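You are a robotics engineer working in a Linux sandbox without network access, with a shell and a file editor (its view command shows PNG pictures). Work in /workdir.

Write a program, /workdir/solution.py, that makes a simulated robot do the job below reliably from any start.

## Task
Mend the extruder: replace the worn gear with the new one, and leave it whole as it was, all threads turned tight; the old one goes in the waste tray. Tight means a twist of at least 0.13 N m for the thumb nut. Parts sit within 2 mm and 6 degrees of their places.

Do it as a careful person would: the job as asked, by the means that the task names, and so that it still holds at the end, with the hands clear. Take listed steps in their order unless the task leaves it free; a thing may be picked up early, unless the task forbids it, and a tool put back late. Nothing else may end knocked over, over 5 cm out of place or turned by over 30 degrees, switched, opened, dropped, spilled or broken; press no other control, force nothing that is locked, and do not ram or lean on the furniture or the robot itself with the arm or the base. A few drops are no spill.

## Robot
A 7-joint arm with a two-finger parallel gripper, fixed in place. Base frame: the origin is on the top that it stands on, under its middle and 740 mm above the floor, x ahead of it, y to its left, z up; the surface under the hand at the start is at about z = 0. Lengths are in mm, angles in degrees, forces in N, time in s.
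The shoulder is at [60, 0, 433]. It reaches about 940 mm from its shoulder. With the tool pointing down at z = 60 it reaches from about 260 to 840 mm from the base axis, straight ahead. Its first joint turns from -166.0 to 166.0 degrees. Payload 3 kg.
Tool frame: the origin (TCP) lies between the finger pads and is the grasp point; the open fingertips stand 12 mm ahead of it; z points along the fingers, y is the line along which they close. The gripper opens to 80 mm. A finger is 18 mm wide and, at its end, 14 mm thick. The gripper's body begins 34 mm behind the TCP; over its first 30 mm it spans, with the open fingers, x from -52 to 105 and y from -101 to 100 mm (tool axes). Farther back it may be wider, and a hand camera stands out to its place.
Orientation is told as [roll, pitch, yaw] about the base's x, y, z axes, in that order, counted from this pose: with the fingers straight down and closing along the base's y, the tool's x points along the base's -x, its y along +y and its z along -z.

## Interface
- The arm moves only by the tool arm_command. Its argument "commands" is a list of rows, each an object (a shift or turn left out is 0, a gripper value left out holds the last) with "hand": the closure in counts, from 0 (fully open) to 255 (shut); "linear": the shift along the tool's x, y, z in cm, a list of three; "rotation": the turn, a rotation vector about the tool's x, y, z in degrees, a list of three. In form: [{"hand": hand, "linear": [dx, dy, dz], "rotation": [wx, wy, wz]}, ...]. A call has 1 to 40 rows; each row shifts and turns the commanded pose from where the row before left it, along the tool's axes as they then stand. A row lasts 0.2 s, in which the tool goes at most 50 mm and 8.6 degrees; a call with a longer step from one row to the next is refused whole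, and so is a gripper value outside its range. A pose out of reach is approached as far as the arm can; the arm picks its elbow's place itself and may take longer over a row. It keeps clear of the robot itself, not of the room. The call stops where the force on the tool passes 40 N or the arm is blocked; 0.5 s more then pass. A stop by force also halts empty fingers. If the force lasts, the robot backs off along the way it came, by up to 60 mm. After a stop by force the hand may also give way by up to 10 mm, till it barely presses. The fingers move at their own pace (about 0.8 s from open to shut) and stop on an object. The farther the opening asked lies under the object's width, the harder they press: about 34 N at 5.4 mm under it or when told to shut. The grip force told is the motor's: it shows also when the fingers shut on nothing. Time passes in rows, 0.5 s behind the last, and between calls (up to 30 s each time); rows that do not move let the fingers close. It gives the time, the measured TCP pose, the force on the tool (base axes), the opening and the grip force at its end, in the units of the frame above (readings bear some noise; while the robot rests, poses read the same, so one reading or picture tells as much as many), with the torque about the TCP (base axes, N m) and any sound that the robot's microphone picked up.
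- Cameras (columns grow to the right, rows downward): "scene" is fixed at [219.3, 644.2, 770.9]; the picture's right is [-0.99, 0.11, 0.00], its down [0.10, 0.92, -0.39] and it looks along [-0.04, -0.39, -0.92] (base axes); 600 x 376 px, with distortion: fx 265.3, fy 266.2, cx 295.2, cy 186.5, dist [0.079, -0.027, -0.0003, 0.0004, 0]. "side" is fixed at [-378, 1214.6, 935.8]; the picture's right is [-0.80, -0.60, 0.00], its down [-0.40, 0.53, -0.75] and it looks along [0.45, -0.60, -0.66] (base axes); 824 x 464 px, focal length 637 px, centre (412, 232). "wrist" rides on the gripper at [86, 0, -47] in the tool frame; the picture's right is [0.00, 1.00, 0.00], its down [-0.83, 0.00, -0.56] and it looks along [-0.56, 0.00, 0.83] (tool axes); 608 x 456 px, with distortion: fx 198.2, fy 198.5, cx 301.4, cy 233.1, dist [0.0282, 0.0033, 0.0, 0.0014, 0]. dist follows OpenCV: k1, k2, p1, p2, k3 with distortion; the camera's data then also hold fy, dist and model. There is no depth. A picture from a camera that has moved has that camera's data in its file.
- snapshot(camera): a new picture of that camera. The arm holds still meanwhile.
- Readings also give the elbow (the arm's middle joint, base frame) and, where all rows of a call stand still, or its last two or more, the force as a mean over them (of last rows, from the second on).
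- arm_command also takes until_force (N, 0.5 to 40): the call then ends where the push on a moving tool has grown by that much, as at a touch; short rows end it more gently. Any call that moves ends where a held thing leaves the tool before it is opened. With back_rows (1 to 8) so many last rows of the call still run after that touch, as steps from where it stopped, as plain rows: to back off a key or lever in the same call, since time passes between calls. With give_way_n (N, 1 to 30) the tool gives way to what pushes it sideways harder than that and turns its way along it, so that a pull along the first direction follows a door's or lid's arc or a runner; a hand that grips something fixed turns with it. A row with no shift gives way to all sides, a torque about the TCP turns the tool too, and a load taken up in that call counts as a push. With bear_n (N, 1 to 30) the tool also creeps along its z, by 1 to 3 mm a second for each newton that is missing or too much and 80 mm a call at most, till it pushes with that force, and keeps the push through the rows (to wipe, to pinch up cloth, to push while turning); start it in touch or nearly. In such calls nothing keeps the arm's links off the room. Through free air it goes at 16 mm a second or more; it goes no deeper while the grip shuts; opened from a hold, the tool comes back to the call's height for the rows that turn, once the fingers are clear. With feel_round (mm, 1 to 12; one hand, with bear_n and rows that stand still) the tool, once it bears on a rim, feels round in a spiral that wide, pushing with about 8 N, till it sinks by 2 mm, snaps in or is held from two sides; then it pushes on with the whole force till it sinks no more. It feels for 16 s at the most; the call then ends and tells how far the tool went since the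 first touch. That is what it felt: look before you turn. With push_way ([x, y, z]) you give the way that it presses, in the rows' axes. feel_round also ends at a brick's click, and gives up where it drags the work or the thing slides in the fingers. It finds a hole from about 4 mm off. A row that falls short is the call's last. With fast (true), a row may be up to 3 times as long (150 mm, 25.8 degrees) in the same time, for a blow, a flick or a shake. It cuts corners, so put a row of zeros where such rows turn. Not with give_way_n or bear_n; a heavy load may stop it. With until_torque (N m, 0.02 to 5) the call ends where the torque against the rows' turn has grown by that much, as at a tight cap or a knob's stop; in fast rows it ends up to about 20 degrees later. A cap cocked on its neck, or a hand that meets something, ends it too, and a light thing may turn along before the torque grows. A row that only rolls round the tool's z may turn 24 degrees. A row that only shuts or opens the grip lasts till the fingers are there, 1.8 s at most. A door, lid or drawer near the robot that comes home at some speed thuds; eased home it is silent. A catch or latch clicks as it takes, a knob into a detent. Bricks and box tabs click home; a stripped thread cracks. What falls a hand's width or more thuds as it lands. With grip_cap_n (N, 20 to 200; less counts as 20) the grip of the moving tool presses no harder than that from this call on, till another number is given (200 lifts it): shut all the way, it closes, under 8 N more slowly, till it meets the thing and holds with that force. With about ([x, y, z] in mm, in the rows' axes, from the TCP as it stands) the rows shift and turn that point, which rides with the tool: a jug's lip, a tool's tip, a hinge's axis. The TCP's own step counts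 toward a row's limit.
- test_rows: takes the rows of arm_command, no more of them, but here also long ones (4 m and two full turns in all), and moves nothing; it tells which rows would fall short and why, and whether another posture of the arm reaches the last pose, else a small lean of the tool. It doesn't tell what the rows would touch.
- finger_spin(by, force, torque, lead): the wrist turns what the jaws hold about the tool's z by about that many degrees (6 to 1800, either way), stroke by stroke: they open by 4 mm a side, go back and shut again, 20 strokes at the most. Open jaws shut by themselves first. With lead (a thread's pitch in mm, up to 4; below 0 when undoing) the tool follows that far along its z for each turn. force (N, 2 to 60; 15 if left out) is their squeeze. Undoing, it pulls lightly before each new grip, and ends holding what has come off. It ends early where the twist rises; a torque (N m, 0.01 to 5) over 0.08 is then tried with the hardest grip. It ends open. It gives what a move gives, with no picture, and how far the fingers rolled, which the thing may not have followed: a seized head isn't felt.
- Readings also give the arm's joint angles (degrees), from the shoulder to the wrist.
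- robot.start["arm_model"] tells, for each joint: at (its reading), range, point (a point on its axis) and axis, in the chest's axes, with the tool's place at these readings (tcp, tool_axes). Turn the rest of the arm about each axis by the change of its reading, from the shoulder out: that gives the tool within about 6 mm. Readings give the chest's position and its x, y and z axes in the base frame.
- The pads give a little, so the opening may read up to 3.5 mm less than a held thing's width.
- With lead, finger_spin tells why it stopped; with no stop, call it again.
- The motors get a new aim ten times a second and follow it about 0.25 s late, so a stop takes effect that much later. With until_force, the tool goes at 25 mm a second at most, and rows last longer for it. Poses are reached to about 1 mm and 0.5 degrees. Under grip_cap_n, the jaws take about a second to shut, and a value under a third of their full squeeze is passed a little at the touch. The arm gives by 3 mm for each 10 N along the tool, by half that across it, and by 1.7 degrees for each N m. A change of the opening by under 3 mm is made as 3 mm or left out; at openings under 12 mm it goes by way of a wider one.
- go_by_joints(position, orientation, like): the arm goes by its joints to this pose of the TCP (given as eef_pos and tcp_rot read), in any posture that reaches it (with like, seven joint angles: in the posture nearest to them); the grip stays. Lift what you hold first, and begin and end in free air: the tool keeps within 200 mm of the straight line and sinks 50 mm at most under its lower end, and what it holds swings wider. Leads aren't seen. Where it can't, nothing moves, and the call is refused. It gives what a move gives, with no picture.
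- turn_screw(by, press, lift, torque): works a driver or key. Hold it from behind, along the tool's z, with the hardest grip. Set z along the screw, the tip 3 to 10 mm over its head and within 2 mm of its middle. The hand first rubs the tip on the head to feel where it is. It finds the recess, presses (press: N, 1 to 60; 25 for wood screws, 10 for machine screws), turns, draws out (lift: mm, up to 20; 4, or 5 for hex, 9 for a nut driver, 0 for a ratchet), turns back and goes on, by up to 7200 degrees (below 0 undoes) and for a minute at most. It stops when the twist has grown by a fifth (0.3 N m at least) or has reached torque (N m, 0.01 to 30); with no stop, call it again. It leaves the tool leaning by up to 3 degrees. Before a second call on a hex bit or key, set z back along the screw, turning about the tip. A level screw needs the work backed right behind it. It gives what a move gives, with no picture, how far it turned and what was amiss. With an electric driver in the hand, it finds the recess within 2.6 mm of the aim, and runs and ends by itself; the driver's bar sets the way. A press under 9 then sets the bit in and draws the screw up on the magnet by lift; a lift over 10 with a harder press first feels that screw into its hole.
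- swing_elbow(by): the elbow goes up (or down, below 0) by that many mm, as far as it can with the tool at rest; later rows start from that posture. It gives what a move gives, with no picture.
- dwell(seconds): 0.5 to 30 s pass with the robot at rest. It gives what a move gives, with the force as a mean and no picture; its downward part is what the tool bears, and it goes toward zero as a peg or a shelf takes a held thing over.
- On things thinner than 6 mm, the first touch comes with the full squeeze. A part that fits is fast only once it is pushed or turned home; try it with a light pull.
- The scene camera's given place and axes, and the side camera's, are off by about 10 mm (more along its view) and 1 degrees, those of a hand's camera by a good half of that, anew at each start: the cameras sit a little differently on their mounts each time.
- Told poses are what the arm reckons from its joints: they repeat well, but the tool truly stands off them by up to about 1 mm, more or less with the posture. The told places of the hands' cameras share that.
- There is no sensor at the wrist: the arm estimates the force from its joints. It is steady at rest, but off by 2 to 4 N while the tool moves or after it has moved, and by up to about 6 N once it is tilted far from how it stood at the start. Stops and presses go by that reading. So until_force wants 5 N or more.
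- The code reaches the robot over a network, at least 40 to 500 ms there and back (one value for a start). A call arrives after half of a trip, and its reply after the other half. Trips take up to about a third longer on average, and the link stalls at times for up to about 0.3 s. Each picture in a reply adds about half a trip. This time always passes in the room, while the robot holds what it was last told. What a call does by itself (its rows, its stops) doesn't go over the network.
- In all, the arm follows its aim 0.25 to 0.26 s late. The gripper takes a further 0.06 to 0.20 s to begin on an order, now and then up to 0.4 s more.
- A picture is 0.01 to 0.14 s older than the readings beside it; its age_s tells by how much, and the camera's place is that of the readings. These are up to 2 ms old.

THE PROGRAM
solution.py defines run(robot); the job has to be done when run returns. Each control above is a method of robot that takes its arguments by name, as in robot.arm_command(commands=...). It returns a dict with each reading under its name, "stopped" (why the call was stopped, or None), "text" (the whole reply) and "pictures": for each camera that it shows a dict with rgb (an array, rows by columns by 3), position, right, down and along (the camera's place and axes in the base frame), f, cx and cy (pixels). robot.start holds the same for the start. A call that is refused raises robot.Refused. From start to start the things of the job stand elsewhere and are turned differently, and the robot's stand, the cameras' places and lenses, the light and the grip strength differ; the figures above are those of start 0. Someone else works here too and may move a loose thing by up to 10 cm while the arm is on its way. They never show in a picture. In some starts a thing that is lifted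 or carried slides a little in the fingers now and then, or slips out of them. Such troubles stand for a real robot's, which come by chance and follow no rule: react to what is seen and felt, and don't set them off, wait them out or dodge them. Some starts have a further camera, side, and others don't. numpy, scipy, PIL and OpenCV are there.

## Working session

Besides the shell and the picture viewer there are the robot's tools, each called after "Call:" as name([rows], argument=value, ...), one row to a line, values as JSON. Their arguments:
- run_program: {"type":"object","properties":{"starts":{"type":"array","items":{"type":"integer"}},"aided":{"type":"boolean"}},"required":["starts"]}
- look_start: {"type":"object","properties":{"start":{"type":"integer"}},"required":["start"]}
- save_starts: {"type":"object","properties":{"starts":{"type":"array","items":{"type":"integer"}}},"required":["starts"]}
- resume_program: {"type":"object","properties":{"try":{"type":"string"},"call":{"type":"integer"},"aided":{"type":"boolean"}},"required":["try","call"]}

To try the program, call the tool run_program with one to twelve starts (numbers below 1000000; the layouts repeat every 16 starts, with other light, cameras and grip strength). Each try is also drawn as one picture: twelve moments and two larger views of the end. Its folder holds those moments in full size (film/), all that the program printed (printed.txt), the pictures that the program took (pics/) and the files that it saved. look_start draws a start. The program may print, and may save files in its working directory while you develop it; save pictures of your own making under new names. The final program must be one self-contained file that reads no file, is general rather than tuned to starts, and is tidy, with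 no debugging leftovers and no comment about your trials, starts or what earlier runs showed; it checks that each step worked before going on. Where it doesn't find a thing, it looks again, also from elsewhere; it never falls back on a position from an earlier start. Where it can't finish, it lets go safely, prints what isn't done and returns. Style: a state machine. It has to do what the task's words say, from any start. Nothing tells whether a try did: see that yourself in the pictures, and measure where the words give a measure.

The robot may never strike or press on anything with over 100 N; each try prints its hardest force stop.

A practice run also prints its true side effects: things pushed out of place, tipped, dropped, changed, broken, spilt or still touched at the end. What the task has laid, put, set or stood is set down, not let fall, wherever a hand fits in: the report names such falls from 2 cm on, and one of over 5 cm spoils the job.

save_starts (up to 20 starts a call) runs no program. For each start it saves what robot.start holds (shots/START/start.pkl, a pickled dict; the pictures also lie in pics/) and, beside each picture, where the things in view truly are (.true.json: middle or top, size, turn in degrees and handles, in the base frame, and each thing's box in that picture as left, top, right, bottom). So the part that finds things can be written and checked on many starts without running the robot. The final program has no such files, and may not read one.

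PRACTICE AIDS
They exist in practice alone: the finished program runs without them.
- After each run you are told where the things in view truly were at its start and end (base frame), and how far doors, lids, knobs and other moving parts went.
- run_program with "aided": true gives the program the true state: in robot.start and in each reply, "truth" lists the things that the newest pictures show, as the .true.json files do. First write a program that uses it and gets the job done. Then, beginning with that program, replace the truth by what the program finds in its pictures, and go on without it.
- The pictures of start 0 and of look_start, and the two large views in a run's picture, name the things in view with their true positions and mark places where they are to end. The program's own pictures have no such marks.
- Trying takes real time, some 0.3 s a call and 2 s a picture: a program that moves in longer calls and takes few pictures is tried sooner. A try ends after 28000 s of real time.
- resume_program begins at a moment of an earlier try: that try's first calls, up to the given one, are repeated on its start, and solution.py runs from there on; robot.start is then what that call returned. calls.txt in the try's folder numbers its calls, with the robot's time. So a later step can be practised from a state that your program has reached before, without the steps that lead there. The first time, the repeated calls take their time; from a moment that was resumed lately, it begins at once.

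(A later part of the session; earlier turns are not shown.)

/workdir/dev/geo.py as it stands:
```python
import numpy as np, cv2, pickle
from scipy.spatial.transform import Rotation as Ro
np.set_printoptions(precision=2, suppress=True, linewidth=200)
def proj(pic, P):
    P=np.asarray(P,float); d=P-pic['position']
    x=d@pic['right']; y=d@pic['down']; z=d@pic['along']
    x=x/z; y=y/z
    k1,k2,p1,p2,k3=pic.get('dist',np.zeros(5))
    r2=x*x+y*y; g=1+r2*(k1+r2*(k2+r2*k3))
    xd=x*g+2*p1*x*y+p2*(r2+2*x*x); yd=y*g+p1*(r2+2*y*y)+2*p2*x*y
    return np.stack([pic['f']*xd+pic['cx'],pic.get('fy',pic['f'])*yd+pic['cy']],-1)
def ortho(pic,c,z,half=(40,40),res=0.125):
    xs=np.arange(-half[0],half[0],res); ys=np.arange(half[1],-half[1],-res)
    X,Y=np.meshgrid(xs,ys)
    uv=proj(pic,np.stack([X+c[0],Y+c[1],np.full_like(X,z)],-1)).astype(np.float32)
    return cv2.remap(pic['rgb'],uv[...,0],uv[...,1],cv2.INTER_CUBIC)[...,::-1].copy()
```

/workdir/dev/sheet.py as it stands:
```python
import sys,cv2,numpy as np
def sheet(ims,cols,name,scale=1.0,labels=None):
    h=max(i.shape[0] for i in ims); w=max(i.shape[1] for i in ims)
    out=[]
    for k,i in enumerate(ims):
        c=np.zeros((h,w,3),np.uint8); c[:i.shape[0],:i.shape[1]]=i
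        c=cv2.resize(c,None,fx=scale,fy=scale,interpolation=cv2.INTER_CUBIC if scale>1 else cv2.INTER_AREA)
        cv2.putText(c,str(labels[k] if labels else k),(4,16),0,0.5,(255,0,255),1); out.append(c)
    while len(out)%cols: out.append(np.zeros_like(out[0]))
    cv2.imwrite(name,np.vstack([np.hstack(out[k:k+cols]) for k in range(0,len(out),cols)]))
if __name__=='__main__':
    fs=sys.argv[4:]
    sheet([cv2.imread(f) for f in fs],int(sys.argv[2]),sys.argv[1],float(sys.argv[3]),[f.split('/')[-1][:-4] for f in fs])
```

View /workdir/v/a.png

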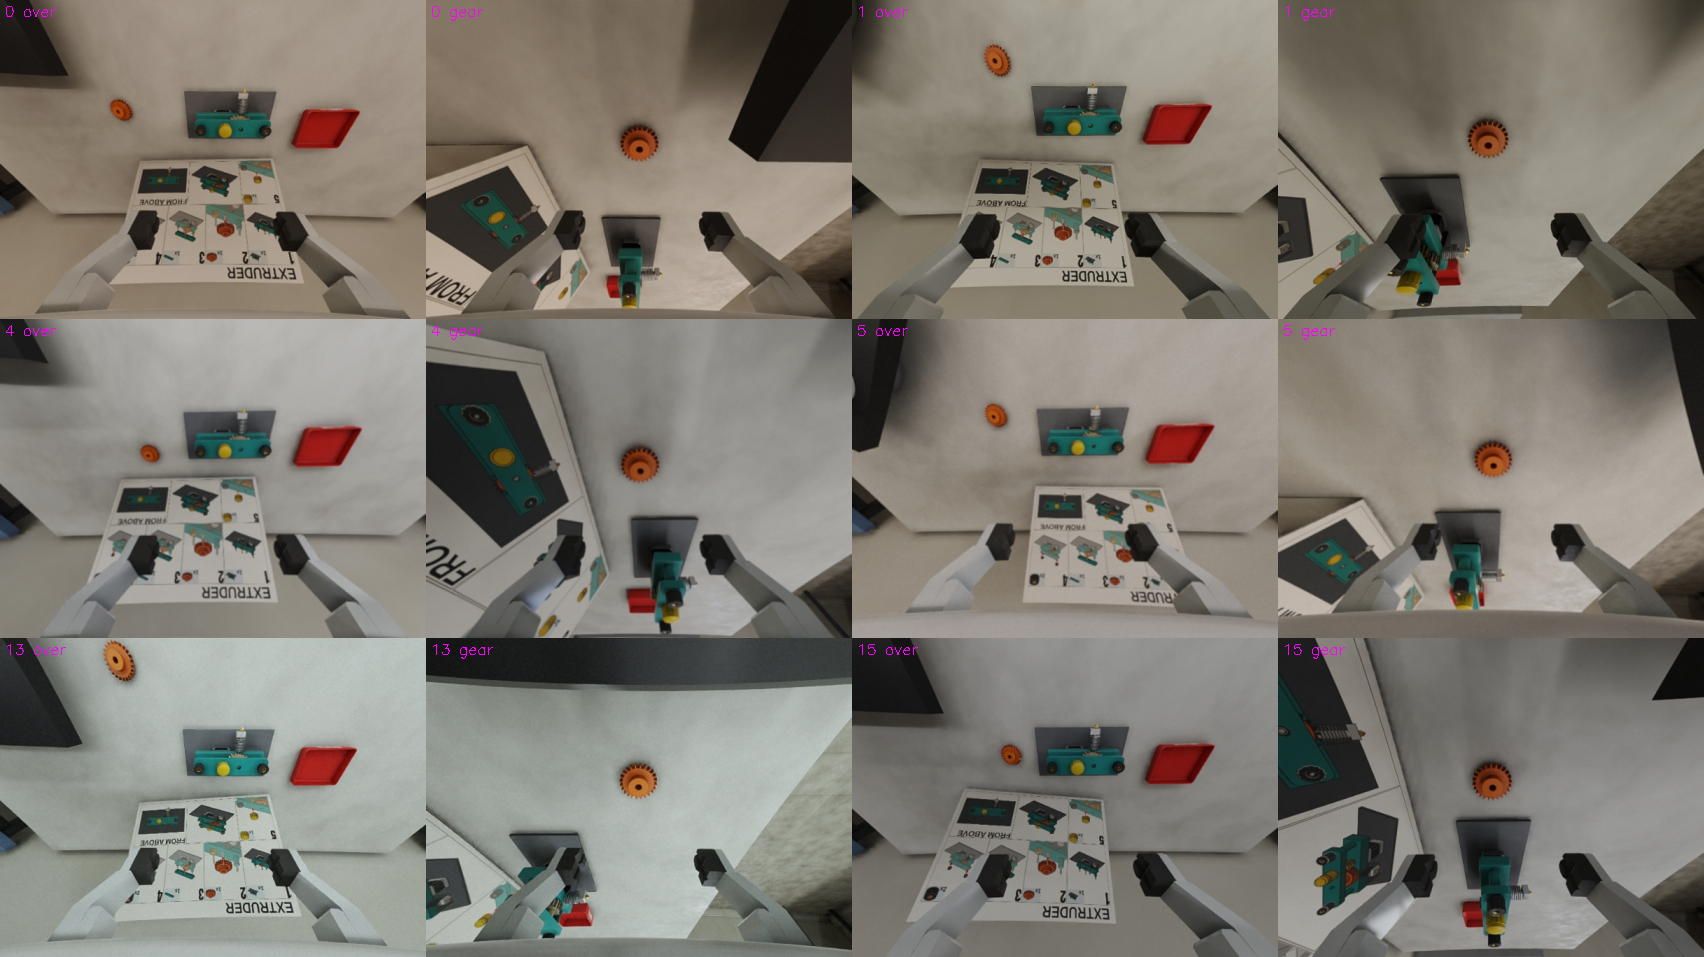

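```bash
cd /workdir; cat > dev/col.py <<'EOF'
import sys,glob; sys.path.insert(0,'dev')
from geo import *
def white(rgb):
    f=rgb[::4,::4].reshape(-1,3).astype(float); m=f.max(1); n=f.min(1)
    ok=(m-n<0.3*m); f=f[ok]; l=f.sum(1)
    return np.median(f[l>np.percentile(l,35)],0)
acc={}
for d in sorted(glob.glob('runs/010_*')):
    for x in pickle.load(open(d+'/shots.pkl','rb')):
        pic=x['pic']; w=white(pic['rgb']); T={o['name']:o for o in x['truth']}
        if x['tag'] in ('c0','c1','c2','c3') :
            o=T['gear cover']; E=Ro.from_euler('z',o['yaw'],degrees=True).as_matrix(); c=np.array(o['centre'][:2]+[0])
            pts={'cover':[-42,0,95.5],'knob':[16,0,110],'plate':[95,-45,3],'nut':[66,0,100]}
            pts={k:c+E@v for k,v in pts.items()}
            if x['tag']=='c0' and 'scrap' in T: pts['tray']=np.array(T['scrap']['top'])
        elif x['tag']=='gear': pts={'gear':np.array(T['new gear']['centre'])}
        else: continue
        for k,P in pts.items():
            u,v=proj(pic,P).round().astype(int)
            r={'gear':16,'knob':10,'nut':14}.get(k,4)
            q=pic['rgb'][max(v-r,0):v+r,max(u-r,0):u+r].reshape(-1,3)/w
            if k=='knob': q=q[q[:,2]<0.5*q[:,1]]
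            if k=='gear': q=q[q[:,1]<0.7*q[:,0]]
            if k=='nut': q=q[(abs(q[:,1]-q[:,0])<0.05)&(q.sum(1)<1.5)]
            acc.setdefault(k,[]).append(q)
        acc.setdefault('white',[]).append(w[None])
for k,q in acc.items():
    q=np.vstack(q)+1e-3; print(k, 'max',np.percentile(q.max(1),[2,10,50,90,98]),'g/r',np.percentile(q[:,1]/q[:,0],[2,10,50,90,98]),'b/g',np.percentile(q[:,2]/q[:,1],[2,10,50,90,98]),'b/r',np.percentile(q[:,2]/q[:,0],[2,50,98]))
EOF
python3 dev/col.py
python3 -c "
import sys; sys.path.insert(0,'dev')
from geo import *; from sheet import sheet
ims=[]
for s in (0,8,11):
    S={x['tag']:x for x in pickle.load(open(f'runs/010_start{s}/shots.pkl','rb'))}
    x=S['c0']; 
    o=[o for k in S for o in S[k]['truth'] if o['name']=='leaflet'][0]
    E=Ro.from_euler('z',o['yaw'],degrees=True).as_matrix(); c=np.array(o['centre'][:2]+[0])
    U,V=np.meshgrid(np.arange(-230,230,0.8),np.arange(320,-20,-0.8))
    t=np.radians(27)
    P=c+np.stack([U,-96.5+V*np.sin(t),V*np.cos(t)],-1)@E.T
    pic=pickle.load(open(f'shots/{s}/start.pkl','rb'))['pictures']['side'] if s==8 else S['over']['pic']
    uv=proj(pic,P).astype(np.float32)
    im=cv2.remap(pic['rgb'],uv[...,0],uv[...,1],cv2.INTER_CUBIC)[...,::-1].copy()
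    for u in range(-200,201,50): cv2.putText(im,str(u),(int((u+230)/0.8)-10,420),0,0.35,(255,0,0),1); cv2.line(im,(int((u+230)/0.8),400),(int((u+230)/0.8),408),(255,0,0))
    for v in range(0,301,50): cv2.putText(im,str(v),(0,int((320-v)/0.8)+4),0,0.35,(255,0,0),1)
    ims.append(im)
sheet(ims,3,'v/a.png')
"
```

```text
cover max [0.49 0.57 0.63 0.8  0.85] g/r [1.79 1.95 4.06 4.95 5.35] b/g [0.96 0.97 1.   1.02 1.04] b/r [1.82 4.02 5.35]
knob max [0.56 0.75 0.94 1.07 1.16] g/r [0.75 0.79 0.84 0.88 0.9 ] b/g [0.08 0.1  0.17 0.34 0.41] b/r [0.06 0.14 0.36]
plate max [0.15 0.35 0.53 0.64 0.93] g/r [0.98 0.99 1.02 2.7  7.45] b/g [0.9  0.96 1.04 1.07 1.1 ] b/r [0.98 1.08 6.66]
nut max [0.06 0.1  0.19 0.31 0.43] g/r [0.8  0.91 1.01 1.37 1.78] b/g [0.68 0.88 1.   1.06 1.1 ] b/r [0.54 1.02 1.75]
tray max [0.95 0.95 0.97 0.99 1.  ] g/r [0.14 0.15 0.17 0.19 0.2 ] b/g [0.78 0.81 0.88 0.94 0.96] b/r [0.12 0.15 0.18]
white max [130.36 138.8  163.   182.1  196.64] g/r [0.91 0.93 0.96 1.01 1.04] b/g [0.88 0.9  0.95 0.97 0.98] b/r [0.81 0.91 1.02]
gear max [0.23 0.5  0.94 1.12 1.17] g/r [0.13 0.3  0.48 0.57 0.62] b/g [0.01 0.07 0.43 0.55 0.72] b/r [0.   0.21 0.37]
```

View /workdir/v/a.png

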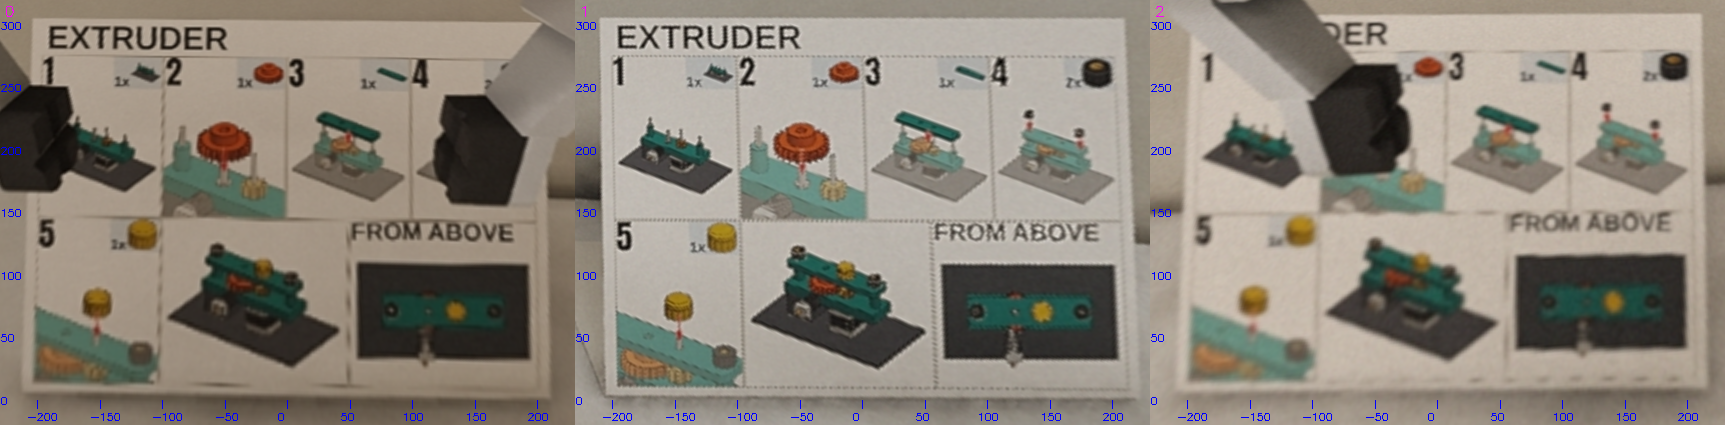

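```bash
cd /workdir; mkdir -p src; cat > src/10_geometry.py <<'EOF'
import math

import cv2
import numpy as np
from scipy.optimize import least_squares
from scipy.spatial.transform import Rotation


# ---------------------------------------------------------------- poses (4 x 4, mm, degrees)

DOWN = np.diag([-1.0, 1.0, -1.0, 1.0])


def shift(x=0.0, y=0.0, z=0.0):
    pose = np.eye(4)
    pose[:3, 3] = x, y, z
    return pose


def turn(x=0.0, y=0.0, z=0.0):
    pose = np.eye(4)
    pose[:3, :3] = Rotation.from_rotvec([x, y, z], degrees=True).as_matrix()
    return pose


def twist(six):
    return shift(*six[:3]) @ turn(*six[3:])


def inverse(pose):
    return np.linalg.inv(pose)


def apply(pose, points):
    return np.asarray(points, float) @ pose[:3, :3].T + pose[:3, 3]


def place(pose):
    return pose[:3, 3].copy()


def heading(pose):
    """The turn about the vertical, read from the y axis so that it suits tool and part alike."""
    return math.degrees(math.atan2(-pose[0, 1], pose[1, 1]))


def tilt(pose):
    return math.degrees(math.acos(np.clip(pose[2, 2], -1, 1)))


def angle_between(a, b):
    return math.degrees(Rotation.from_matrix(a[:3, :3].T @ b[:3, :3]).magnitude())


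def wrap(angle, period=360.0):
    return (angle + period / 2) % period - period / 2


def upright(point, yaw=0.0):
    return shift(*point) @ turn(z=yaw)


def pointing_down(point, yaw):
    return upright(point, yaw) @ DOWN


def length(vector):
    return float(np.linalg.norm(vector))


def ramp(value, low, high):
    return np.clip((value - low) / (high - low), 0, 1)


EOF
cat > src/20_shapes.py <<'EOF'
# ---------------------------------------------------------------- shapes

def ring(radius, z, x=0.0, y=0.0, count=36):
    angles = np.linspace(0, 2 * math.pi, count, endpoint=False)
    return np.column_stack([x + radius * np.cos(angles), y + radius * np.sin(angles), np.full(count, z)])


def drum(radius, foot, top, x=0.0, y=0.0):
    return np.vstack([ring(radius, foot, x, y), ring(radius, top, x, y)])


def slab(half_x, half_y, foot, top, corner=0.5):
    rounding = drum(corner, foot, top)
    rounding[:, :2] += np.sign(rounding[:, :2] + 1e-9) * [half_x - corner, half_y - corner]
    return rounding


def box(xs, ys, zs):
    return np.array([[x, y, z] for x in xs for y in ys for z in zs], float)


class Outline:
    """The silhouette of a convex solid of one colour; without a colour it only hides things."""

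    def __init__(self, corners, colour=None):
        self.corners, self.colour = corners, colour

    def moved(self, pose):
        return Outline(apply(pose, self.corners), self.colour)


class Rim:
    """The edge of a round mark or hole on a face, seen only from the side that the face is on."""

    def __init__(self, corners, colour, facing=(0, 0, 1)):
        self.corners, self.colour, self.facing = corners, colour, np.array(facing, float)

    def moved(self, pose):
        return Rim(apply(pose, self.corners), self.colour, pose[:3, :3] @ self.facing)


def moved(shapes, pose):
    return [shape.moved(pose) for shape in shapes]


def finger_shapes(opening):
    """What the hand hides from its own camera, in the tool frame."""
    inner = opening / 2
    shapes = []
    for side in (-1, 1):
        tip = box((-10, 10), (side * (inner + 0.5), side * (inner + 15)), (-10, 12.5))
        root = box((-13, 13), (side * (inner + 8), side * (inner + 36)), (-45, -40))
        shapes += [Outline(tip), Outline(np.vstack([tip[tip[:, 2] < 0] + [0, side * 3, 0], root]))]
    return shapes + [Outline(box((-20, 24), (-100, 100), (-70, -43)))]


EOF
cat > src/30_vision.py <<'EOF'
# ---------------------------------------------------------------- pictures

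def balance(rgb):
    """Scales a picture so that the table and the paper come out as 1."""
    pixels = rgb[::4, ::4].reshape(-1, 3).astype(np.float32)
    grey = pixels[np.ptp(pixels, axis=1) < 0.3 * pixels.max(axis=1) + 1]
    if len(grey) < 100:
        grey = pixels
    light = grey.sum(axis=1)
    white = np.median(grey[light >= np.percentile(light, 35)], axis=0)
    return rgb.astype(np.float32) / np.maximum(white, 1)


def colour_share(rgb, name):
    """How surely, from 0 to 1, balanced pixels have the named colour."""
    if name.startswith("not "):
        return 1 - colour_share(rgb, name[4:])
    r, g, b = (rgb[..., k] + 0.03 for k in range(3))
    if name == "teal":
        return ramp(g / r, 1.15, 1.6) * ramp(b / g, 1.3, 1.15) * ramp(g, 0.1, 0.18)
    if name == "yellow":
        return ramp(b / g, 0.75, 0.45) * ramp(g / r, 0.6, 0.72) * ramp(r, 0.15, 0.3)
    if name == "brass":
        return ramp(b / r, 0.72, 0.45) * ramp(g / r, 0.35, 0.5) * ramp(r, 0.1, 0.22)
    if name == "orange":
        return ramp(g / r, 0.76, 0.62) * ramp((g - b) / r, 0.04, 0.12) * ramp(r, 0.12, 0.25)
    if name == "red":
        return ramp(g / r, 0.6, 0.35) * ramp((g - b) / r, 0.14, 0.07) * ramp(r, 0.15, 0.3)
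    if name == "beige":
        return ramp(b / r, 0.9, 0.8) * ramp(b / r, 0.42, 0.55) * ramp(g / r, 0.76, 0.85) * ramp(r, 0.3, 0.5)
    top = np.maximum(np.maximum(r, g), b)
    plain = ramp(np.minimum(np.minimum(r, g), b) / top, 0.45, 0.7)
    if name == "black":
        return ramp(top, 0.55, 0.33) * plain
    if name == "dark":
        return ramp(top, 0.75, 0.35)
    if name == "grey":
        return ramp(top, 1.0, 0.5) * plain
    if name == "pale":
        return ramp(top, 0.55, 0.75) * ramp(np.minimum(np.minimum(r, g), b) / top, 0.7, 0.85)
    raise KeyError(name)


def sample(image, uv):
    uv = np.asarray(uv, np.float32)
    flat = uv.reshape(-1, 2)
    padded = np.pad(flat, ((0, -len(flat) % 512), (0, 0))).reshape(-1, 512, 2)
    values = cv2.remap(image, padded, None, cv2.INTER_LINEAR, borderMode=cv2.BORDER_REPLICATE)
    return values.reshape((-1,) + image.shape[2:])[:len(flat)].reshape(uv.shape[:-1] + image.shape[2:])


class View:
    """One picture with its camera; a hand picture also knows the tool's pose and opening."""

    def __init__(self, picture, tool=None, opening=80.0, mount_error=np.eye(4)):
        self.rgb = balance(np.asarray(picture["rgb"])[..., :3])
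        self.size = np.array(self.rgb.shape[1::-1])
        self.focal = np.array([picture["f"], picture.get("fy", picture["f"])], float)
        self.middle = np.array([picture["cx"], picture["cy"]], float) - 0.5
        self.dist = np.array(picture.get("dist", np.zeros(5)), float)
        axes = np.column_stack([picture["right"], picture["down"], picture["along"]])
        self.told = shift(*picture["position"])
        self.told[:3, :3] = Rotation.from_matrix(axes).as_matrix()
        self.pose = self.told @ mount_error
        self.tool, self.opening = tool, opening
        self.maps = {}

    def colour(self, name):
        if name not in self.maps:
            self.maps[name] = colour_share(cv2.GaussianBlur(self.rgb, (0, 0), 0.7), name).astype(np.float32)
        return self.maps[name]

    def flatten(self, points, camera=None):
        """Undistorted image coordinates (in focal lengths) and depths of points in the base frame."""
        local = apply(inverse(self.pose if camera is None else camera), points)
        return local[..., :2] / np.maximum(local[..., 2:], 1.0), local[..., 2]

    def project(self, points, camera=None):
        flat = np.clip(self.flatten(points, camera)[0], -2.5, 2.5)
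        x, y = flat[..., 0], flat[..., 1]
        k1, k2, p1, p2, k3 = self.dist
        r2 = x * x + y * y
        gain = np.maximum(1 + r2 * (k1 + r2 * (k2 + r2 * k3)), 0.8)
        bent = np.stack([x * gain + 2 * p1 * x * y + p2 * (r2 + 2 * x * x),
                         y * gain + p1 * (r2 + 2 * y * y) + 2 * p2 * x * y], axis=-1)
        return bent * self.focal + self.middle

    def on_level(self, uv, z):
        """Where the rays through these pixels meet the height z."""
        bent = (np.asarray(uv, float).reshape(-1, 1, 2) - self.middle) / self.focal
        flat = cv2.undistortPoints(bent, np.eye(3), self.dist).reshape(-1, 2)
        rays = np.column_stack([flat, np.ones(len(flat))]) @ self.pose[:3, :3].T
        eye = place(self.pose)
        return eye + rays * ((z - eye[2]) / np.minimum(rays[:, 2], -0.05))[:, None]

    def hand(self):
        return [] if self.tool is None else moved(finger_shapes(self.opening), self.tool)

    def behind(self, points, shapes, margin=0.0):
        """Which points lie within the silhouette of any of the shapes, widened by margin pixels."""
        flat = self.flatten(points)[0]
        hidden = np.zeros(flat.shape[:-1], bool)
        for shape in shapes:
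            corners, depth = self.flatten(shape.corners)
            if depth.max() < 5:
                continue
            hull = corners[convex_order(corners)]
            normals = outward_normals(hull)
            hidden |= (flat @ normals.T - (hull * normals).sum(axis=1)).max(axis=-1) < margin / self.focal[0]
        return hidden

    def shows(self, points, hiders=(), margin=2.0):
        uv = self.project(points)
        inside = ((uv > 3) & (uv < self.size - 4)).all(axis=-1) & (self.flatten(points)[1] > 15)
        return inside & ~self.behind(points, self.hand() + list(hiders), margin)

    def share(self, points, colour):
        return sample(self.colour(colour), self.project(points))

    def blobs(self, colour, smallest=6):
        """The pixels of each patch of a colour."""
        count, labels, stats, _ = cv2.connectedComponentsWithStats((self.colour(colour) > 0.5).astype(np.uint8))
        return [np.argwhere(labels == k)[:, ::-1].astype(float)
                for k in range(1, count) if stats[k, cv2.CC_STAT_AREA] >= smallest]


def convex_order(flat):
    return cv2.convexHull(flat.astype(np.float32), returnPoints=False).ravel()


def outward_normals(hull):
    sides = np.roll(hull, -1, axis=0) - hull
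    normals = np.column_stack([sides[:, 1], -sides[:, 0]])
    return normals / np.maximum(np.linalg.norm(normals, axis=1, keepdims=True), 1e-12)


# ---------------------------------------------------------------- fitting shapes to edges

def contour(view, shape, pose, spacing=3.0):
    """Evenly spaced points (own frame) along a shape's outline, and their outward normals in the picture."""
    corners = apply(pose, shape.corners)
    flat, depth = view.flatten(corners)
    eye = place(view.pose) - corners.mean(axis=0)
    averted = isinstance(shape, Rim) and (pose[:3, :3] @ shape.facing) @ eye < 0.25 * length(eye)
    if depth.min() < 15 or averted:
        return np.zeros((0, 3)), np.zeros((0, 2))
    order = convex_order(flat)
    loop = np.append(order, order[0])
    run = np.append(0, np.cumsum(np.linalg.norm(np.diff(flat[loop], axis=0), axis=1))) * view.focal[0]
    stops = np.linspace(0, run[-1], int(np.clip(run[-1] / spacing, 16, 300)), endpoint=False)
    points = np.column_stack([np.interp(stops, run, shape.corners[loop, k]) for k in range(3)])
    uv = view.project(apply(pose, points))
    along = np.roll(uv, -1, axis=0) - np.roll(uv, 1, axis=0)
    normals = np.column_stack([along[:, 1], -along[:, 0]])
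    return points, normals / np.maximum(np.linalg.norm(normals, axis=1, keepdims=True), 1e-9)


def find_edges(view, uv, normals, colour, reach):
    """For each pixel, how far along its normal the colour ends, and whether it clearly does."""
    step, side = 0.5, 4
    offsets = np.arange(-reach - side * step, reach + side * step + 0.01, step)
    track = uv[:, None] + offsets[:, None] * normals[:, None]
    share, rgb = sample(view.colour(colour), track), sample(view.rgb, track)
    fall = share[:, :-2 * side] - share[:, 2 * side:]
    slope = np.linalg.norm(rgb[:, side + 2:2 - side] - rgb[:, side - 2:-2 - side], axis=2)
    best = np.argmax(fall * slope * (1 - 0.3 * np.abs(offsets[side:-side]) / reach), axis=1)
    rows = np.arange(len(uv))
    window = rgb[rows[:, None], best[:, None] + np.arange(2 * side + 1)]
    jump = window[:, 0] - window[:, -1]
    mix = ((window - window[:, -1:]) * jump[:, None]).sum(axis=2) / np.maximum((jump ** 2).sum(axis=1), 1e-6)[:, None]
    distance = offsets[best] + step * (np.clip(mix, 0, 1).sum(axis=1) - 0.5)
    return distance, (fall[rows, best] > 0.25) & (np.linalg.norm(jump, axis=1) > 0.12)


def match(view, shapes, pose, reach, hiders=()):
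    """Pairs outline points with edges in the picture. Shapes listed first hide those after them.

    Returns the points (own frame), their normals, the edges' pixels and how many points were in sight.
    """
    hiders = list(hiders)
    found, in_sight = [(np.zeros((0, 3)), np.zeros((0, 2)), np.zeros((0, 2)))], 0
    for shape in shapes:
        if shape.colour:
            points, normals = contour(view, shape, pose)
            seen = view.shows(apply(pose, points), hiders)
            if seen.any():
                points, normals = points[seen], normals[seen]
                uv = view.project(apply(pose, points))
                distance, clear = find_edges(view, uv, normals, shape.colour, reach)
                found.append((points[clear], normals[clear], (uv + distance[:, None] * normals)[clear]))
                in_sight += len(points)
        if isinstance(shape, Outline):
            hiders.append(shape.moved(pose))
    return (*(np.vstack(column) for column in zip(*found)), in_sight)


def edge_gaps(view, matches, pose, camera=None):
    points, normals, edges, _ = matches
    return ((view.project(apply(pose, points), camera) - edges) * normals).sum(axis=1)


def soften(gaps, scale):
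    """Residuals whose squares make a Cauchy loss."""
    return np.sign(gaps) * scale * np.sqrt(np.log1p((gaps / scale) ** 2))


def fit(views, shapes, guess, slack, reaches=(8, 4, 2), hiders=()):
    """Moves a guessed pose till the shapes lie on the pictures' edges.

    slack: the expected error along and about each of the part's own axes; 0 holds that one still.
    Returns the pose and the share of the outline in sight that lies on an edge.
    """
    slack = np.array(slack, float)
    free = np.zeros(6)
    for reach in reaches:
        matches = [match(view, shapes, guess @ twist(free * slack), reach, hiders) for view in views]

        def residuals(values):
            pose = guess @ twist(values * slack)
            gaps = [edge_gaps(view, pairs, pose) for view, pairs in zip(views, matches)]
            return np.append(soften(np.concatenate(gaps), reach / 4), values)

        free = least_squares(residuals, free, max_nfev=15).x
    pose = guess @ twist(free * slack)
    return pose, agreement(views, shapes, pose, hiders)


def agreement(views, shapes, pose, hiders=()):
    hits = total = 0
    for view in views:
        matches = match(view, shapes, pose, 2, hiders)
        hits += int((np.abs(edge_gaps(view, matches, pose)) < 1.2).sum())
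        total += matches[3]
    return hits / max(total, 20)


def calibrate(views, shapes, guess, mount_error, reaches):
    """Finds how the hand camera sits on its mount, together with the pose of the thing that it saw."""
    slack = np.array([6, 6, 6, 1, 1, 1, 15, 15, 5], float)
    free = np.zeros(9)

    def unpack(values):
        values = values * slack
        return mount_error @ twist(values[:6]), guess @ upright((*values[6:8], 0), values[8])

    for reach in reaches:
        mount, pose = unpack(free)
        for view in views:
            view.pose = view.told @ mount
        matches = [match(view, shapes, pose, reach) for view in views]

        def residuals(values):
            mount, pose = unpack(values)
            gaps = [edge_gaps(view, pairs, pose, view.told @ mount) for view, pairs in zip(views, matches)]
            return np.append(soften(np.concatenate(gaps), max(reach / 4, 0.8)), 3 * values)

        free = least_squares(residuals, free, max_nfev=15).x
    mount, pose = unpack(free)
    for view in views:
        view.pose = view.told @ mount
    return mount, pose


EOF
cat > dev/lib.py <<'EOF'
import sys,glob,pickle,time
sys.path.insert(0,'/workdir/dev')
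from sheet import sheet
for f in sorted(glob.glob('/workdir/src/[0-9]*.py')): exec(compile(open(f).read(),f,'exec'))
np.set_printoptions(precision=2, suppress=True, linewidth=200)
def toview(x,mount=np.eye(4)):
    T=shift(*x['p']); T[:3,:3]=x['R']
    return View(x['pic'],T,x['w'],mount)
def load(d): return pickle.load(open(d+'/shots.pkl','rb'))
def tpose(x,name,k=0):
    o=[o for o in x['truth'] if o['name']==name][k]
    return upright((*o['centre'][:2],0),o['yaw'])
def draw(view,shapes,pose,scale=2,reach=2,crop=None,hiders=(),hand=True,im=None):
    if im is None:
        im=np.clip(view.rgb[...,::-1]*170,0,255).astype(np.uint8)
        im=cv2.resize(im,None,fx=scale,fy=scale,interpolation=cv2.INTER_CUBIC)
    def px(uv): return tuple(int(v) for v in np.round((uv+0.5)*scale-0.5))
    for s in shapes:
        P,n=contour(view,s,pose)
        for uv in view.project(apply(pose,P)): cv2.circle(im,px(uv),1,(255,0,255) if s.colour else (255,255,0),-1)
    if hand:
        for s in view.hand():
            P,n=contour(view,s,np.eye(4))
            for uv in view.project(P): cv2.circle(im,px(uv),0,(255,255,0),-1)
    m=match(view,shapes,pose,reach,hiders)
    for uv,g in zip(m[2],edge_gaps(view,m,pose)): cv2.circle(im,px(uv),1,(0,255,0) if abs(g)<1.2 else (0,0,255),-1)
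    if crop is not None:
        c=np.array(px(view.project(crop[0]))); h=crop[1]
        im=cv2.copyMakeBorder(im,h,h,h,h,0); c=np.clip(c,0,[im.shape[1]-2*h,im.shape[0]-2*h]); im=im[c[1]:c[1]+2*h,c[0]:c[0]+2*h]
    return im
EOF
cat > dev/t1.py <<'EOF'
from lib import *
def model(d):
    return [Outline(drum(d['kr'],96.3,d['kt'],16),'yellow'),
     Outline(drum(d['nr'],95.5,d['nt'],66),'black'),Outline(drum(d['nr'],95.5,d['nt'],-66),'black'),
     Outline(slab(d['cx'],d['cy'],d['cb'],d['ct'],6),'teal'),
     Outline(drum(26,64,76,-18)),Outline(box((-30,-6),(-72,-15),(38,62))),
     Outline(slab(d['sx'],d['sy'],d['sb'],d['st'],2),'teal'),
     Outline(box((-72,72),(-22,22),(3,50))),
     Outline(slab(d['px'],d['py'],0,d['pt'],1),'grey')]
D=dict(kr=12.7,kt=113,nr=10.7,nt=109.3,cx=78,cy=18,cb=86.5,ct=95.5,sx=78,sy=19,sb=48,st=62,px=110,py=60,pt=3)
if __name__=='__main__':
  out={}
  for d in sorted(glob.glob('/workdir/runs/010_*')):
    S={x['tag']:x for x in load(d)}; t0=time.time()
    M=model(D); E0=tpose(S['over'],'gear cover'); E=E0; mount=np.eye(4); V=[]
    for t in ('over','c0','c1','c2','c3','c4','c5','c6'):
        V.append(toview(S[t],mount))
        if t in('over','c0','c1','c2'): mount,E=calibrate(V,M,E,mount,(14,7,3))
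    mount,E=calibrate(V[1:],M,E,mount,(5,3,2))
    rv=Rotation.from_matrix(mount[:3,:3]).as_rotvec(degrees=True)
    print(d[-8:],place(mount),rv,'E',place(E)[:2]-place(E0)[:2],round(heading(E)-heading(E0),2),[round(agreement([v],M,E),2) for v in V[1:]],round(time.time()-t0,1))
    print('     per view',*[place(fit([v],M,E,(5,5,5,0,0,2),(3,2))[0])-place(E) for v in V[1:]])
    out[d]=(mount,E)
    if d.endswith('start4'): sheet([draw(V[k],M,E,2)[:800,200:1050] for k in (2,3)],2,'/workdir/v/a.png')
  pickle.dump(out,open('/workdir/dev/cal010.pkl','wb'))
EOF
cd dev; python3 t1.py
```

```text
0_start0 [-4.    1.83  1.14] [ 0.46  0.09 -0.73] E [0.11 0.35] 0.11 [0.63, 0.54, 0.65, 0.4, 0.56, 0.66, 0.71] 1.0
     per view [ 0.34 -0.05 -0.68] [ 0.5  -0.32 -0.62] [-0.16 -0.05  0.42] [0.24 0.03 0.09] [-0.07  0.01  0.61] [0.04 0.38 0.15] [0.08 0.1  0.33]
0_start1 [-0.81  1.18 10.92] [-0.91  0.74  0.05] E [ 1.34 -0.04] 0.06 [0.57, 0.58, 0.64, 0.46, 0.69, 0.63, 0.59] 0.9
     per view [ 0.21 -0.52 -0.93] [-0.14 -0.65 -0.37] [ 0.03 -0.06  0.58] [ 0.32 -0.03  0.15] [ 0.08 -0.15  0.73] [ 0.02  0.09 -0.01] [-0.51 -0.15  0.06]
_start11 [ 2.58 -6.17  5.19] [-0.27  0.01 -0.13] E [0.49 0.42] 0.0 [0.59, 0.52, 0.72, 0.39, 0.63, 0.7, 0.73] 0.9
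     per view [ 0.74 -0.5  -1.08] [ 0.52 -0.18 -0.61] [-0.01 -0.12  0.29] [1.39 0.73 1.58] [-0.    0.06  0.13] [-0.01  0.14 -0.04] [-0.06  0.29 -0.2 ]
_start12 [1.53 2.9  8.83] [ 0.02 -0.29 -1.06] E [ 1.84 -2.11] -0.06 [0.61, 0.52, 0.6, 0.38, 0.63, 0.6, 0.58] 0.8
     per view [ 0.03 -0.31 -0.66] [ 0.23 -0.31 -0.52] [-0.1  -0.02  0.2 ] [ 0.16 -0.04  0.15] [0.02 0.05 0.34] [ 0.5   0.49 -0.22] [-0.02 -0.08  0.42]
_start13 [-1.83 -0.58 -2.42] [-0.32 -0.21 -0.54] E [-0.14  0.53] -0.11 [0.63, 0.48, 0.7, 0.35, 0.61, 0.64, 0.69] 0.8
     per view [ 0.5  -0.36 -0.92] [ 0.81 -0.36 -0.78] [-0.11 -0.07  0.15] [2.87 0.35 2.55] [-0.06  0.07  0.66] [-0.    0.48  0.17] [-0.04  0.47 -0.21]
_start15 [-6.1   0.35  7.91] [-0.06  0.19  0.3 ] E [-0.97  0.42] 0.02 [0.61, 0.54, 0.61, 0.37, 0.52, 0.62, 0.65] 0.9
     per view [ 0.57 -0.34 -0.88] [ 0.46 -0.34 -0.43] [-0.04 -0.49  0.45] [0.02 0.14 0.08] [0.03 0.08 0.25] [0.05 0.3  0.02] [-0.01 -0.33  0.07]
0_start2 [ 4.23  0.31 -5.65] [ 0.04 -0.1  -0.09] E [-0.51 -0.25] -0.01 [0.63, 0.57, 0.67, 0.39, 0.63, 0.69, 0.65] 0.8
     per view [ 0.29 -0.24 -0.85] [ 0.68  0.07 -0.64] [ 0.06 -0.08  0.19] [-0.04 -0.04 -0.26] [-0.13  0.03  0.16] [-0.05  0.68  0.33] [-0.11 -2.25  1.62]
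0_start3 [ -2.75  10.39 -15.7 ] [0.52 0.76 0.79] E [19.93 -0.95] 0.22 [0.64, 0.57, 0.01, 0.01, 0.03, 0.02, 0.02] 0.8
     per view [ 0.02 -0.09 -0.92] [ 0.58 -0.08 -0.38] [-0.14 -1.81  2.78] [-0.01  1.78  3.46] [ 0.19 -1.32 -0.63] [ 0.91 -0.05  3.01] [-1.05 -2.07  2.91]
0_start4 [-1.86 -1.51  1.41] [ 0.38 -0.73  0.29] E [-0.07 -0.02] 0.11 [0.59, 0.51, 0.64, 0.39, 0.56, 0.67, 0.63] 0.8
     per view [ 0.63 -0.51 -0.9 ] [ 0.36 -0.19 -0.39] [-0.08 -0.1   0.28] [-0.04 -0.08 -0.15] [-0.04  0.18  0.14] [-0.    0.16 -0.25] [ 0.07 -0.25  0.44]
0_start5 [-3.4   4.16 -1.51] [-0.09 -0.75  0.04] E [ 1.2  -0.59] -0.17 [0.62, 0.53, 0.7, 0.36, 0.51, 0.7, 0.69] 0.8
     per view [ 0.15 -0.44 -0.84] [ 0.47 -0.32 -0.61] [-0.16 -0.12  0.4 ] [ 0.01  0.3  -0.38] [-0.08  0.13  0.14] [0.52 0.5  0.31] [ 0.03 -0.01  0.15]
0_start6 [ 3.2  -1.06 11.57] [ 0.61 -0.17 -0.12] E [ 0.78 -0.28] 0.08 [0.61, 0.56, 0.6, 0.36, 0.57, 0.57, 0.55] 0.9
     per view [ 0.42 -0.26 -0.61] [ 0.58 -0.29 -0.5 ] [-0.05 -0.38  0.07] [-0.05  0.09  0.09] [0.04 0.23 0.22] [-0.02  0.48 -0.09] [-0.02 -2.    0.81]
0_start8 [ 2.63 -6.3  -1.04] [-0.04  0.34 -0.2 ] E [0.6  0.25] 0.24 [0.62, 0.59, 0.69, 0.46, 0.67, 0.67, 0.62] 0.9
     per view [ 0.43 -0.35 -0.82] [ 0.49 -0.29 -0.82] [ 0.08 -0.    0.44] [1.75 0.26 1.99] [ 0.09 -0.01  0.33] [-0.04  0.77 -0.1 ] [-0.17  0.39  0.28]
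```

View /workdir/v/a.png

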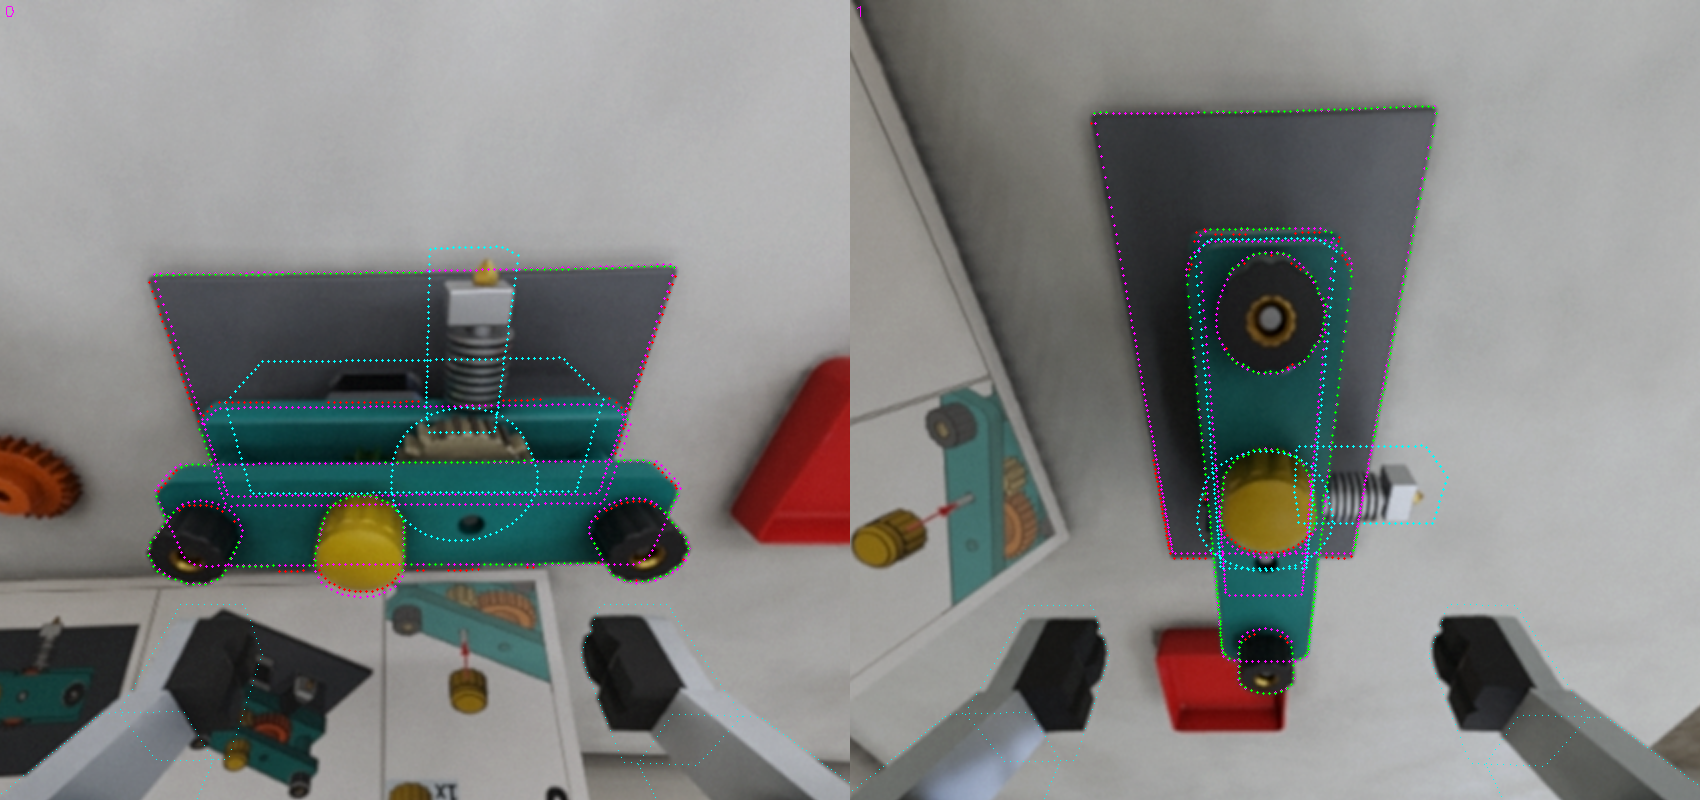

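```bash
cd /workdir/dev; cat > t2.py <<'EOF'
from lib import *
cal=pickle.load(open('cal010.pkl','rb'))
def model(d):
    return [Outline(np.vstack([drum(d['kr'],96.3,d['kt']-d['kc'],16),ring(d['kr']-2.0,d['kt'],16)]),'yellow'),
     Outline(drum(d['nr'],d['nb'],d['nt'],66),'black'),Outline(drum(d['nr'],d['nb'],d['nt'],-66),'black'),
     Outline(slab(d['cx'],d['cy'],d['cb'],d['ct'],d['cc']),'teal'),
     Outline(drum(26,64,76,-18)),Outline(box((-30,-6),(-72,-15),(38,62))),
     Outline(slab(d['sx'],d['sy'],d['sb'],d['st'],2),'teal'),
     Outline(slab(d['px'],d['py'],d['pb'],d['pt'],1),'grey')]
D=dict(kr=12.7,kt=112.5,kc=1.5,nr=10.7,nb=95.5,nt=109.3,cx=78,cy=18,cc=6,cb=86.5,ct=95.5,sx=78,sy=19,sb=46,st=62,px=110,py=60,pb=0,pt=3)
keys=list(D)
data=[]
for d,(mount,E) in cal.items():
    if d.endswith('start3'): continue
    S={x['tag']:x for x in load(d)}
    data.append([[toview(S[t],mount) for t in ('c0','c1','c2','c3','c4','c5','c6')],mount,E])
# edges are tied to the support point in their normal direction so that dimensions can vary
def support(view,corners,E,cam,n,uv):
    q=view.project(apply(E,corners),cam)
    return q
for it in range(5):
    M=model(D); rows=[]; rhs=[]; own=[]
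    for di,(V,mount,E) in enumerate(data):
        mount,E=calibrate(V,M,E,mount,(3,)); data[di][1:]=mount,E
        for v in V:
            hid=[]
            for si,s in enumerate(M):
                if s.colour:
                    m=match(v,[s],E,3,hid)
                    if len(m[0]):
                        P,n,q,_=m
                        g=edge_gaps(v,m,E)
                        # blend weights of each point over the two nearest hull corners
                        flat=v.flatten(apply(E,s.corners))[0]; o=convex_order(flat); A=s.corners[o]; B=np.roll(A,-1,0)
                        t=np.clip(((P[:,None]-A)*(B-A)).sum(2)/((B-A)**2).sum(1),0,1); dist=np.linalg.norm(A+t[...,None]*(B-A)-P[:,None],axis=2); j=dist.argmin(1); t=t[np.arange(len(P)),j][:,None]
                        J=np.zeros((len(P),len(keys)+1+9*len(data)))
                        for ki,k in enumerate(keys):
                            C=model({**D,k:D[k]+0.1})[si].corners
                            if np.allclose(C,s.corners): continue
                            P2=C[o][j]*(1-t)+C[np.roll(o,-1)][j]*t
                            J[:,ki]=(edge_gaps(v,(P2,n,q,0),E)-g)/0.1
                        for k in range(9):
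                            e=np.zeros(9); e[k]=0.01
                            J[:,len(keys)+1+9*di+k]=(edge_gaps(v,m,E@upright((e[6],e[7],0),e[8]),v.told@mount@twist(e[:6]))-g)/0.01
                        w=1/np.sqrt(1+(g/0.7)**2)
                        rows.append(J*w[:,None]); rhs.append(-g*w); own.append((si,g))
                hid.append(s.moved(E))
    J=np.vstack(rows); r=np.concatenate(rhs); H=J.T@J+np.eye(J.shape[1])*1.0
    H[keys.index('ct'),keys.index('ct')]+=1e7
    x=np.linalg.solve(H,J.T@r)
    for ki,k in enumerate(keys): D[k]=round(D[k]+x[ki],2)
    for di in range(len(data)):
        e=x[len(keys)+1+9*di:][:9]; data[di][1]=data[di][1]@twist(e[:6]); data[di][2]=data[di][2]@upright((e[6],e[7],0),e[8])
    print({k:float(v) for k,v in D.items()} if it==4 else '', np.sqrt(np.mean(r**2)))
for si in range(len(M)):
    g=[a for s,a in own if s==si]
    if g: g=np.concatenate(g); print(si,len(g),np.median(g).round(2),np.percentile(abs(g),[50,90]))
M=model(D)
for V,mount,E in data[:5]:
    print(place(E),round(heading(E),2),*[place(fit([v],M,E,(5,5,0,0,0,2),(3,2))[0])[:2]-place(E)[:2] for v in V])
for s in (3,0):
  for x in load(f'/workdir/runs/010_start{s}')[:3]:
    v=toview(x); print(s,place(inverse(v.tool)@v.told))
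EOF
python3 t2.py
```

```text
 0.46104369190144384
 0.33661643756736104
 0.30617344094093424
 0.30073663486428054
{'kr': 12.64, 'kt': 112.74, 'kc': 1.9, 'nr': 10.72, 'nb': 97.49, 'nt': 109.11, 'cx': 78.11, 'cy': 18.08, 'cc': 8.84, 'cb': 86.55, 'ct': 95.5, 'sx': 77.72, 'sy': 21.52, 'sb': 47.48, 'st': 60.25, 'px': 109.71, 'py': 59.78, 'pb': 1.68, 'pt': 7.16} 0.29922230823264045
0 3975 -0.01 [0.17 0.64]
1 2553 0.01 [0.31 0.91]
2 2674 0.01 [0.33 0.95]
3 9338 0.02 [0.16 0.8 ]
6 3571 -0.01 [0.32 1.53]
7 8613 -0.01 [0.14 0.46]
[234.02 525.25   0.  ] -89.9 [-0.09  0.17] [ 0.09 -0.04] [-0.14  0.11] [0.15 0.01] [-0.14 -0.03] [ 0.02 -0.03] [ 0.09 -0.  ]
[502.11 169.89   0.  ] -134.93 [0.04 0.07] [-0.06 -0.17] [0.35 0.24] [0.3  0.23] [ 0.   -0.04] [-0.13 -0.06] [-0.42 -0.  ]
[284.37 475.27   0.  ] -90.0 [ 0.14 -0.23] [0.06 0.  ] [-0.   -0.04] [-0.13  0.01] [0.01 0.08] [-0.02 -0.03] [-0.09 -0.02]
[608.8  203.95   0.  ] -135.11 [-0.16  0.22] [-0.04  0.1 ] [-0.02 -0.02] [ 0.09 -0.02] [-0.14 -0.15] [0.09 0.06] [ 0.07 -0.05]
[183.84 525.5    0.  ] -90.12 [-0.04 -0.02] [ 0.17 -0.07] [-0.08 -0.07] [ 0.08 -0.04] [-0.11  0.07] [-0.    0.04] [-0.04  0.07]
3 [ 78.73   0.66 -36.72]
3 [ 79.3    0.14 -35.8 ]
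3 [ 78.8   0.8 -36.5]
0 [ 85.57  -0.25 -47.3 ]
0 [ 85.2   -0.28 -47.5 ]
0 [ 85.   -0.2 -47.5]
```

```bash
cd /workdir/dev; cat > ../src/25_parts.py <<'EOF'
# ---------------------------------------------------------------- the extruder's parts

# The extruder's frame lies on the table under the cover's middle, with x toward the knob.
# A part's frame lies in the middle of its foot.

KNOB = [Outline(np.vstack([drum(12.65, 0.3, 14.8), ring(10.65, 16.7)]), "yellow")]
NUT = [Outline(drum(10.7, 1.0, 13.6), "black")]
COVER = [Outline(slab(78.1, 18.1, 0, 9, corner=8.8), "teal")]

KNOB_SEAT = shift(16, 0, 96)
NUT_SEATS = [shift(66, 0, 95.5), shift(-66, 0, 95.5)]
COVER_SEAT = shift(0, 0, 86.5)
GEAR_SEAT = shift(-18, 0, 64)

BODY = [Outline(drum(26, 64, 76, x=-18)), Outline(box((-30, -6), (-72, -15), (38, 62))),
        Outline(slab(77.7, 21.5, 47.5, 60.3, corner=2), "teal"),
        Outline(slab(109.7, 59.8, 1.7, 7.1, corner=1), "grey")]
WHOLE = (moved(KNOB, KNOB_SEAT) + moved(NUT, NUT_SEATS[0]) + moved(NUT, NUT_SEATS[1])
         + moved(COVER, COVER_SEAT) + BODY)


EOF
cat > t3.py <<'EOF'
from lib import *
S={x['tag']:x for x in load('/workdir/runs/010_start3')}
E=tpose(S['over'],'gear cover')
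sheet([draw(toview(S[t]),WHOLE,E,1) for t in ('over','c1','c2')],3,'/workdir/v/a.png')
for t in S:
    v=toview(S[t]); print(t,place(inverse(v.tool)@v.told))
EOF
python3 t3.py
```

```text
over [ 78.73   0.66 -36.72]
c0 [ 79.3    0.14 -35.8 ]
c1 [ 78.8   0.8 -36.5]
c2 [ 78.2    0.37 -36.4 ]
c3 [ 77.96  -0.56 -36.36]
c4 [ 78.78  -0.46 -36.26]
c5 [ 78.16   0.8  -36.26]
c6 [ 77.57   0.6  -36.97]
park [ 78.1    0.47 -36.4 ]
gear [ 78.17  -0.14 -36.17]
```

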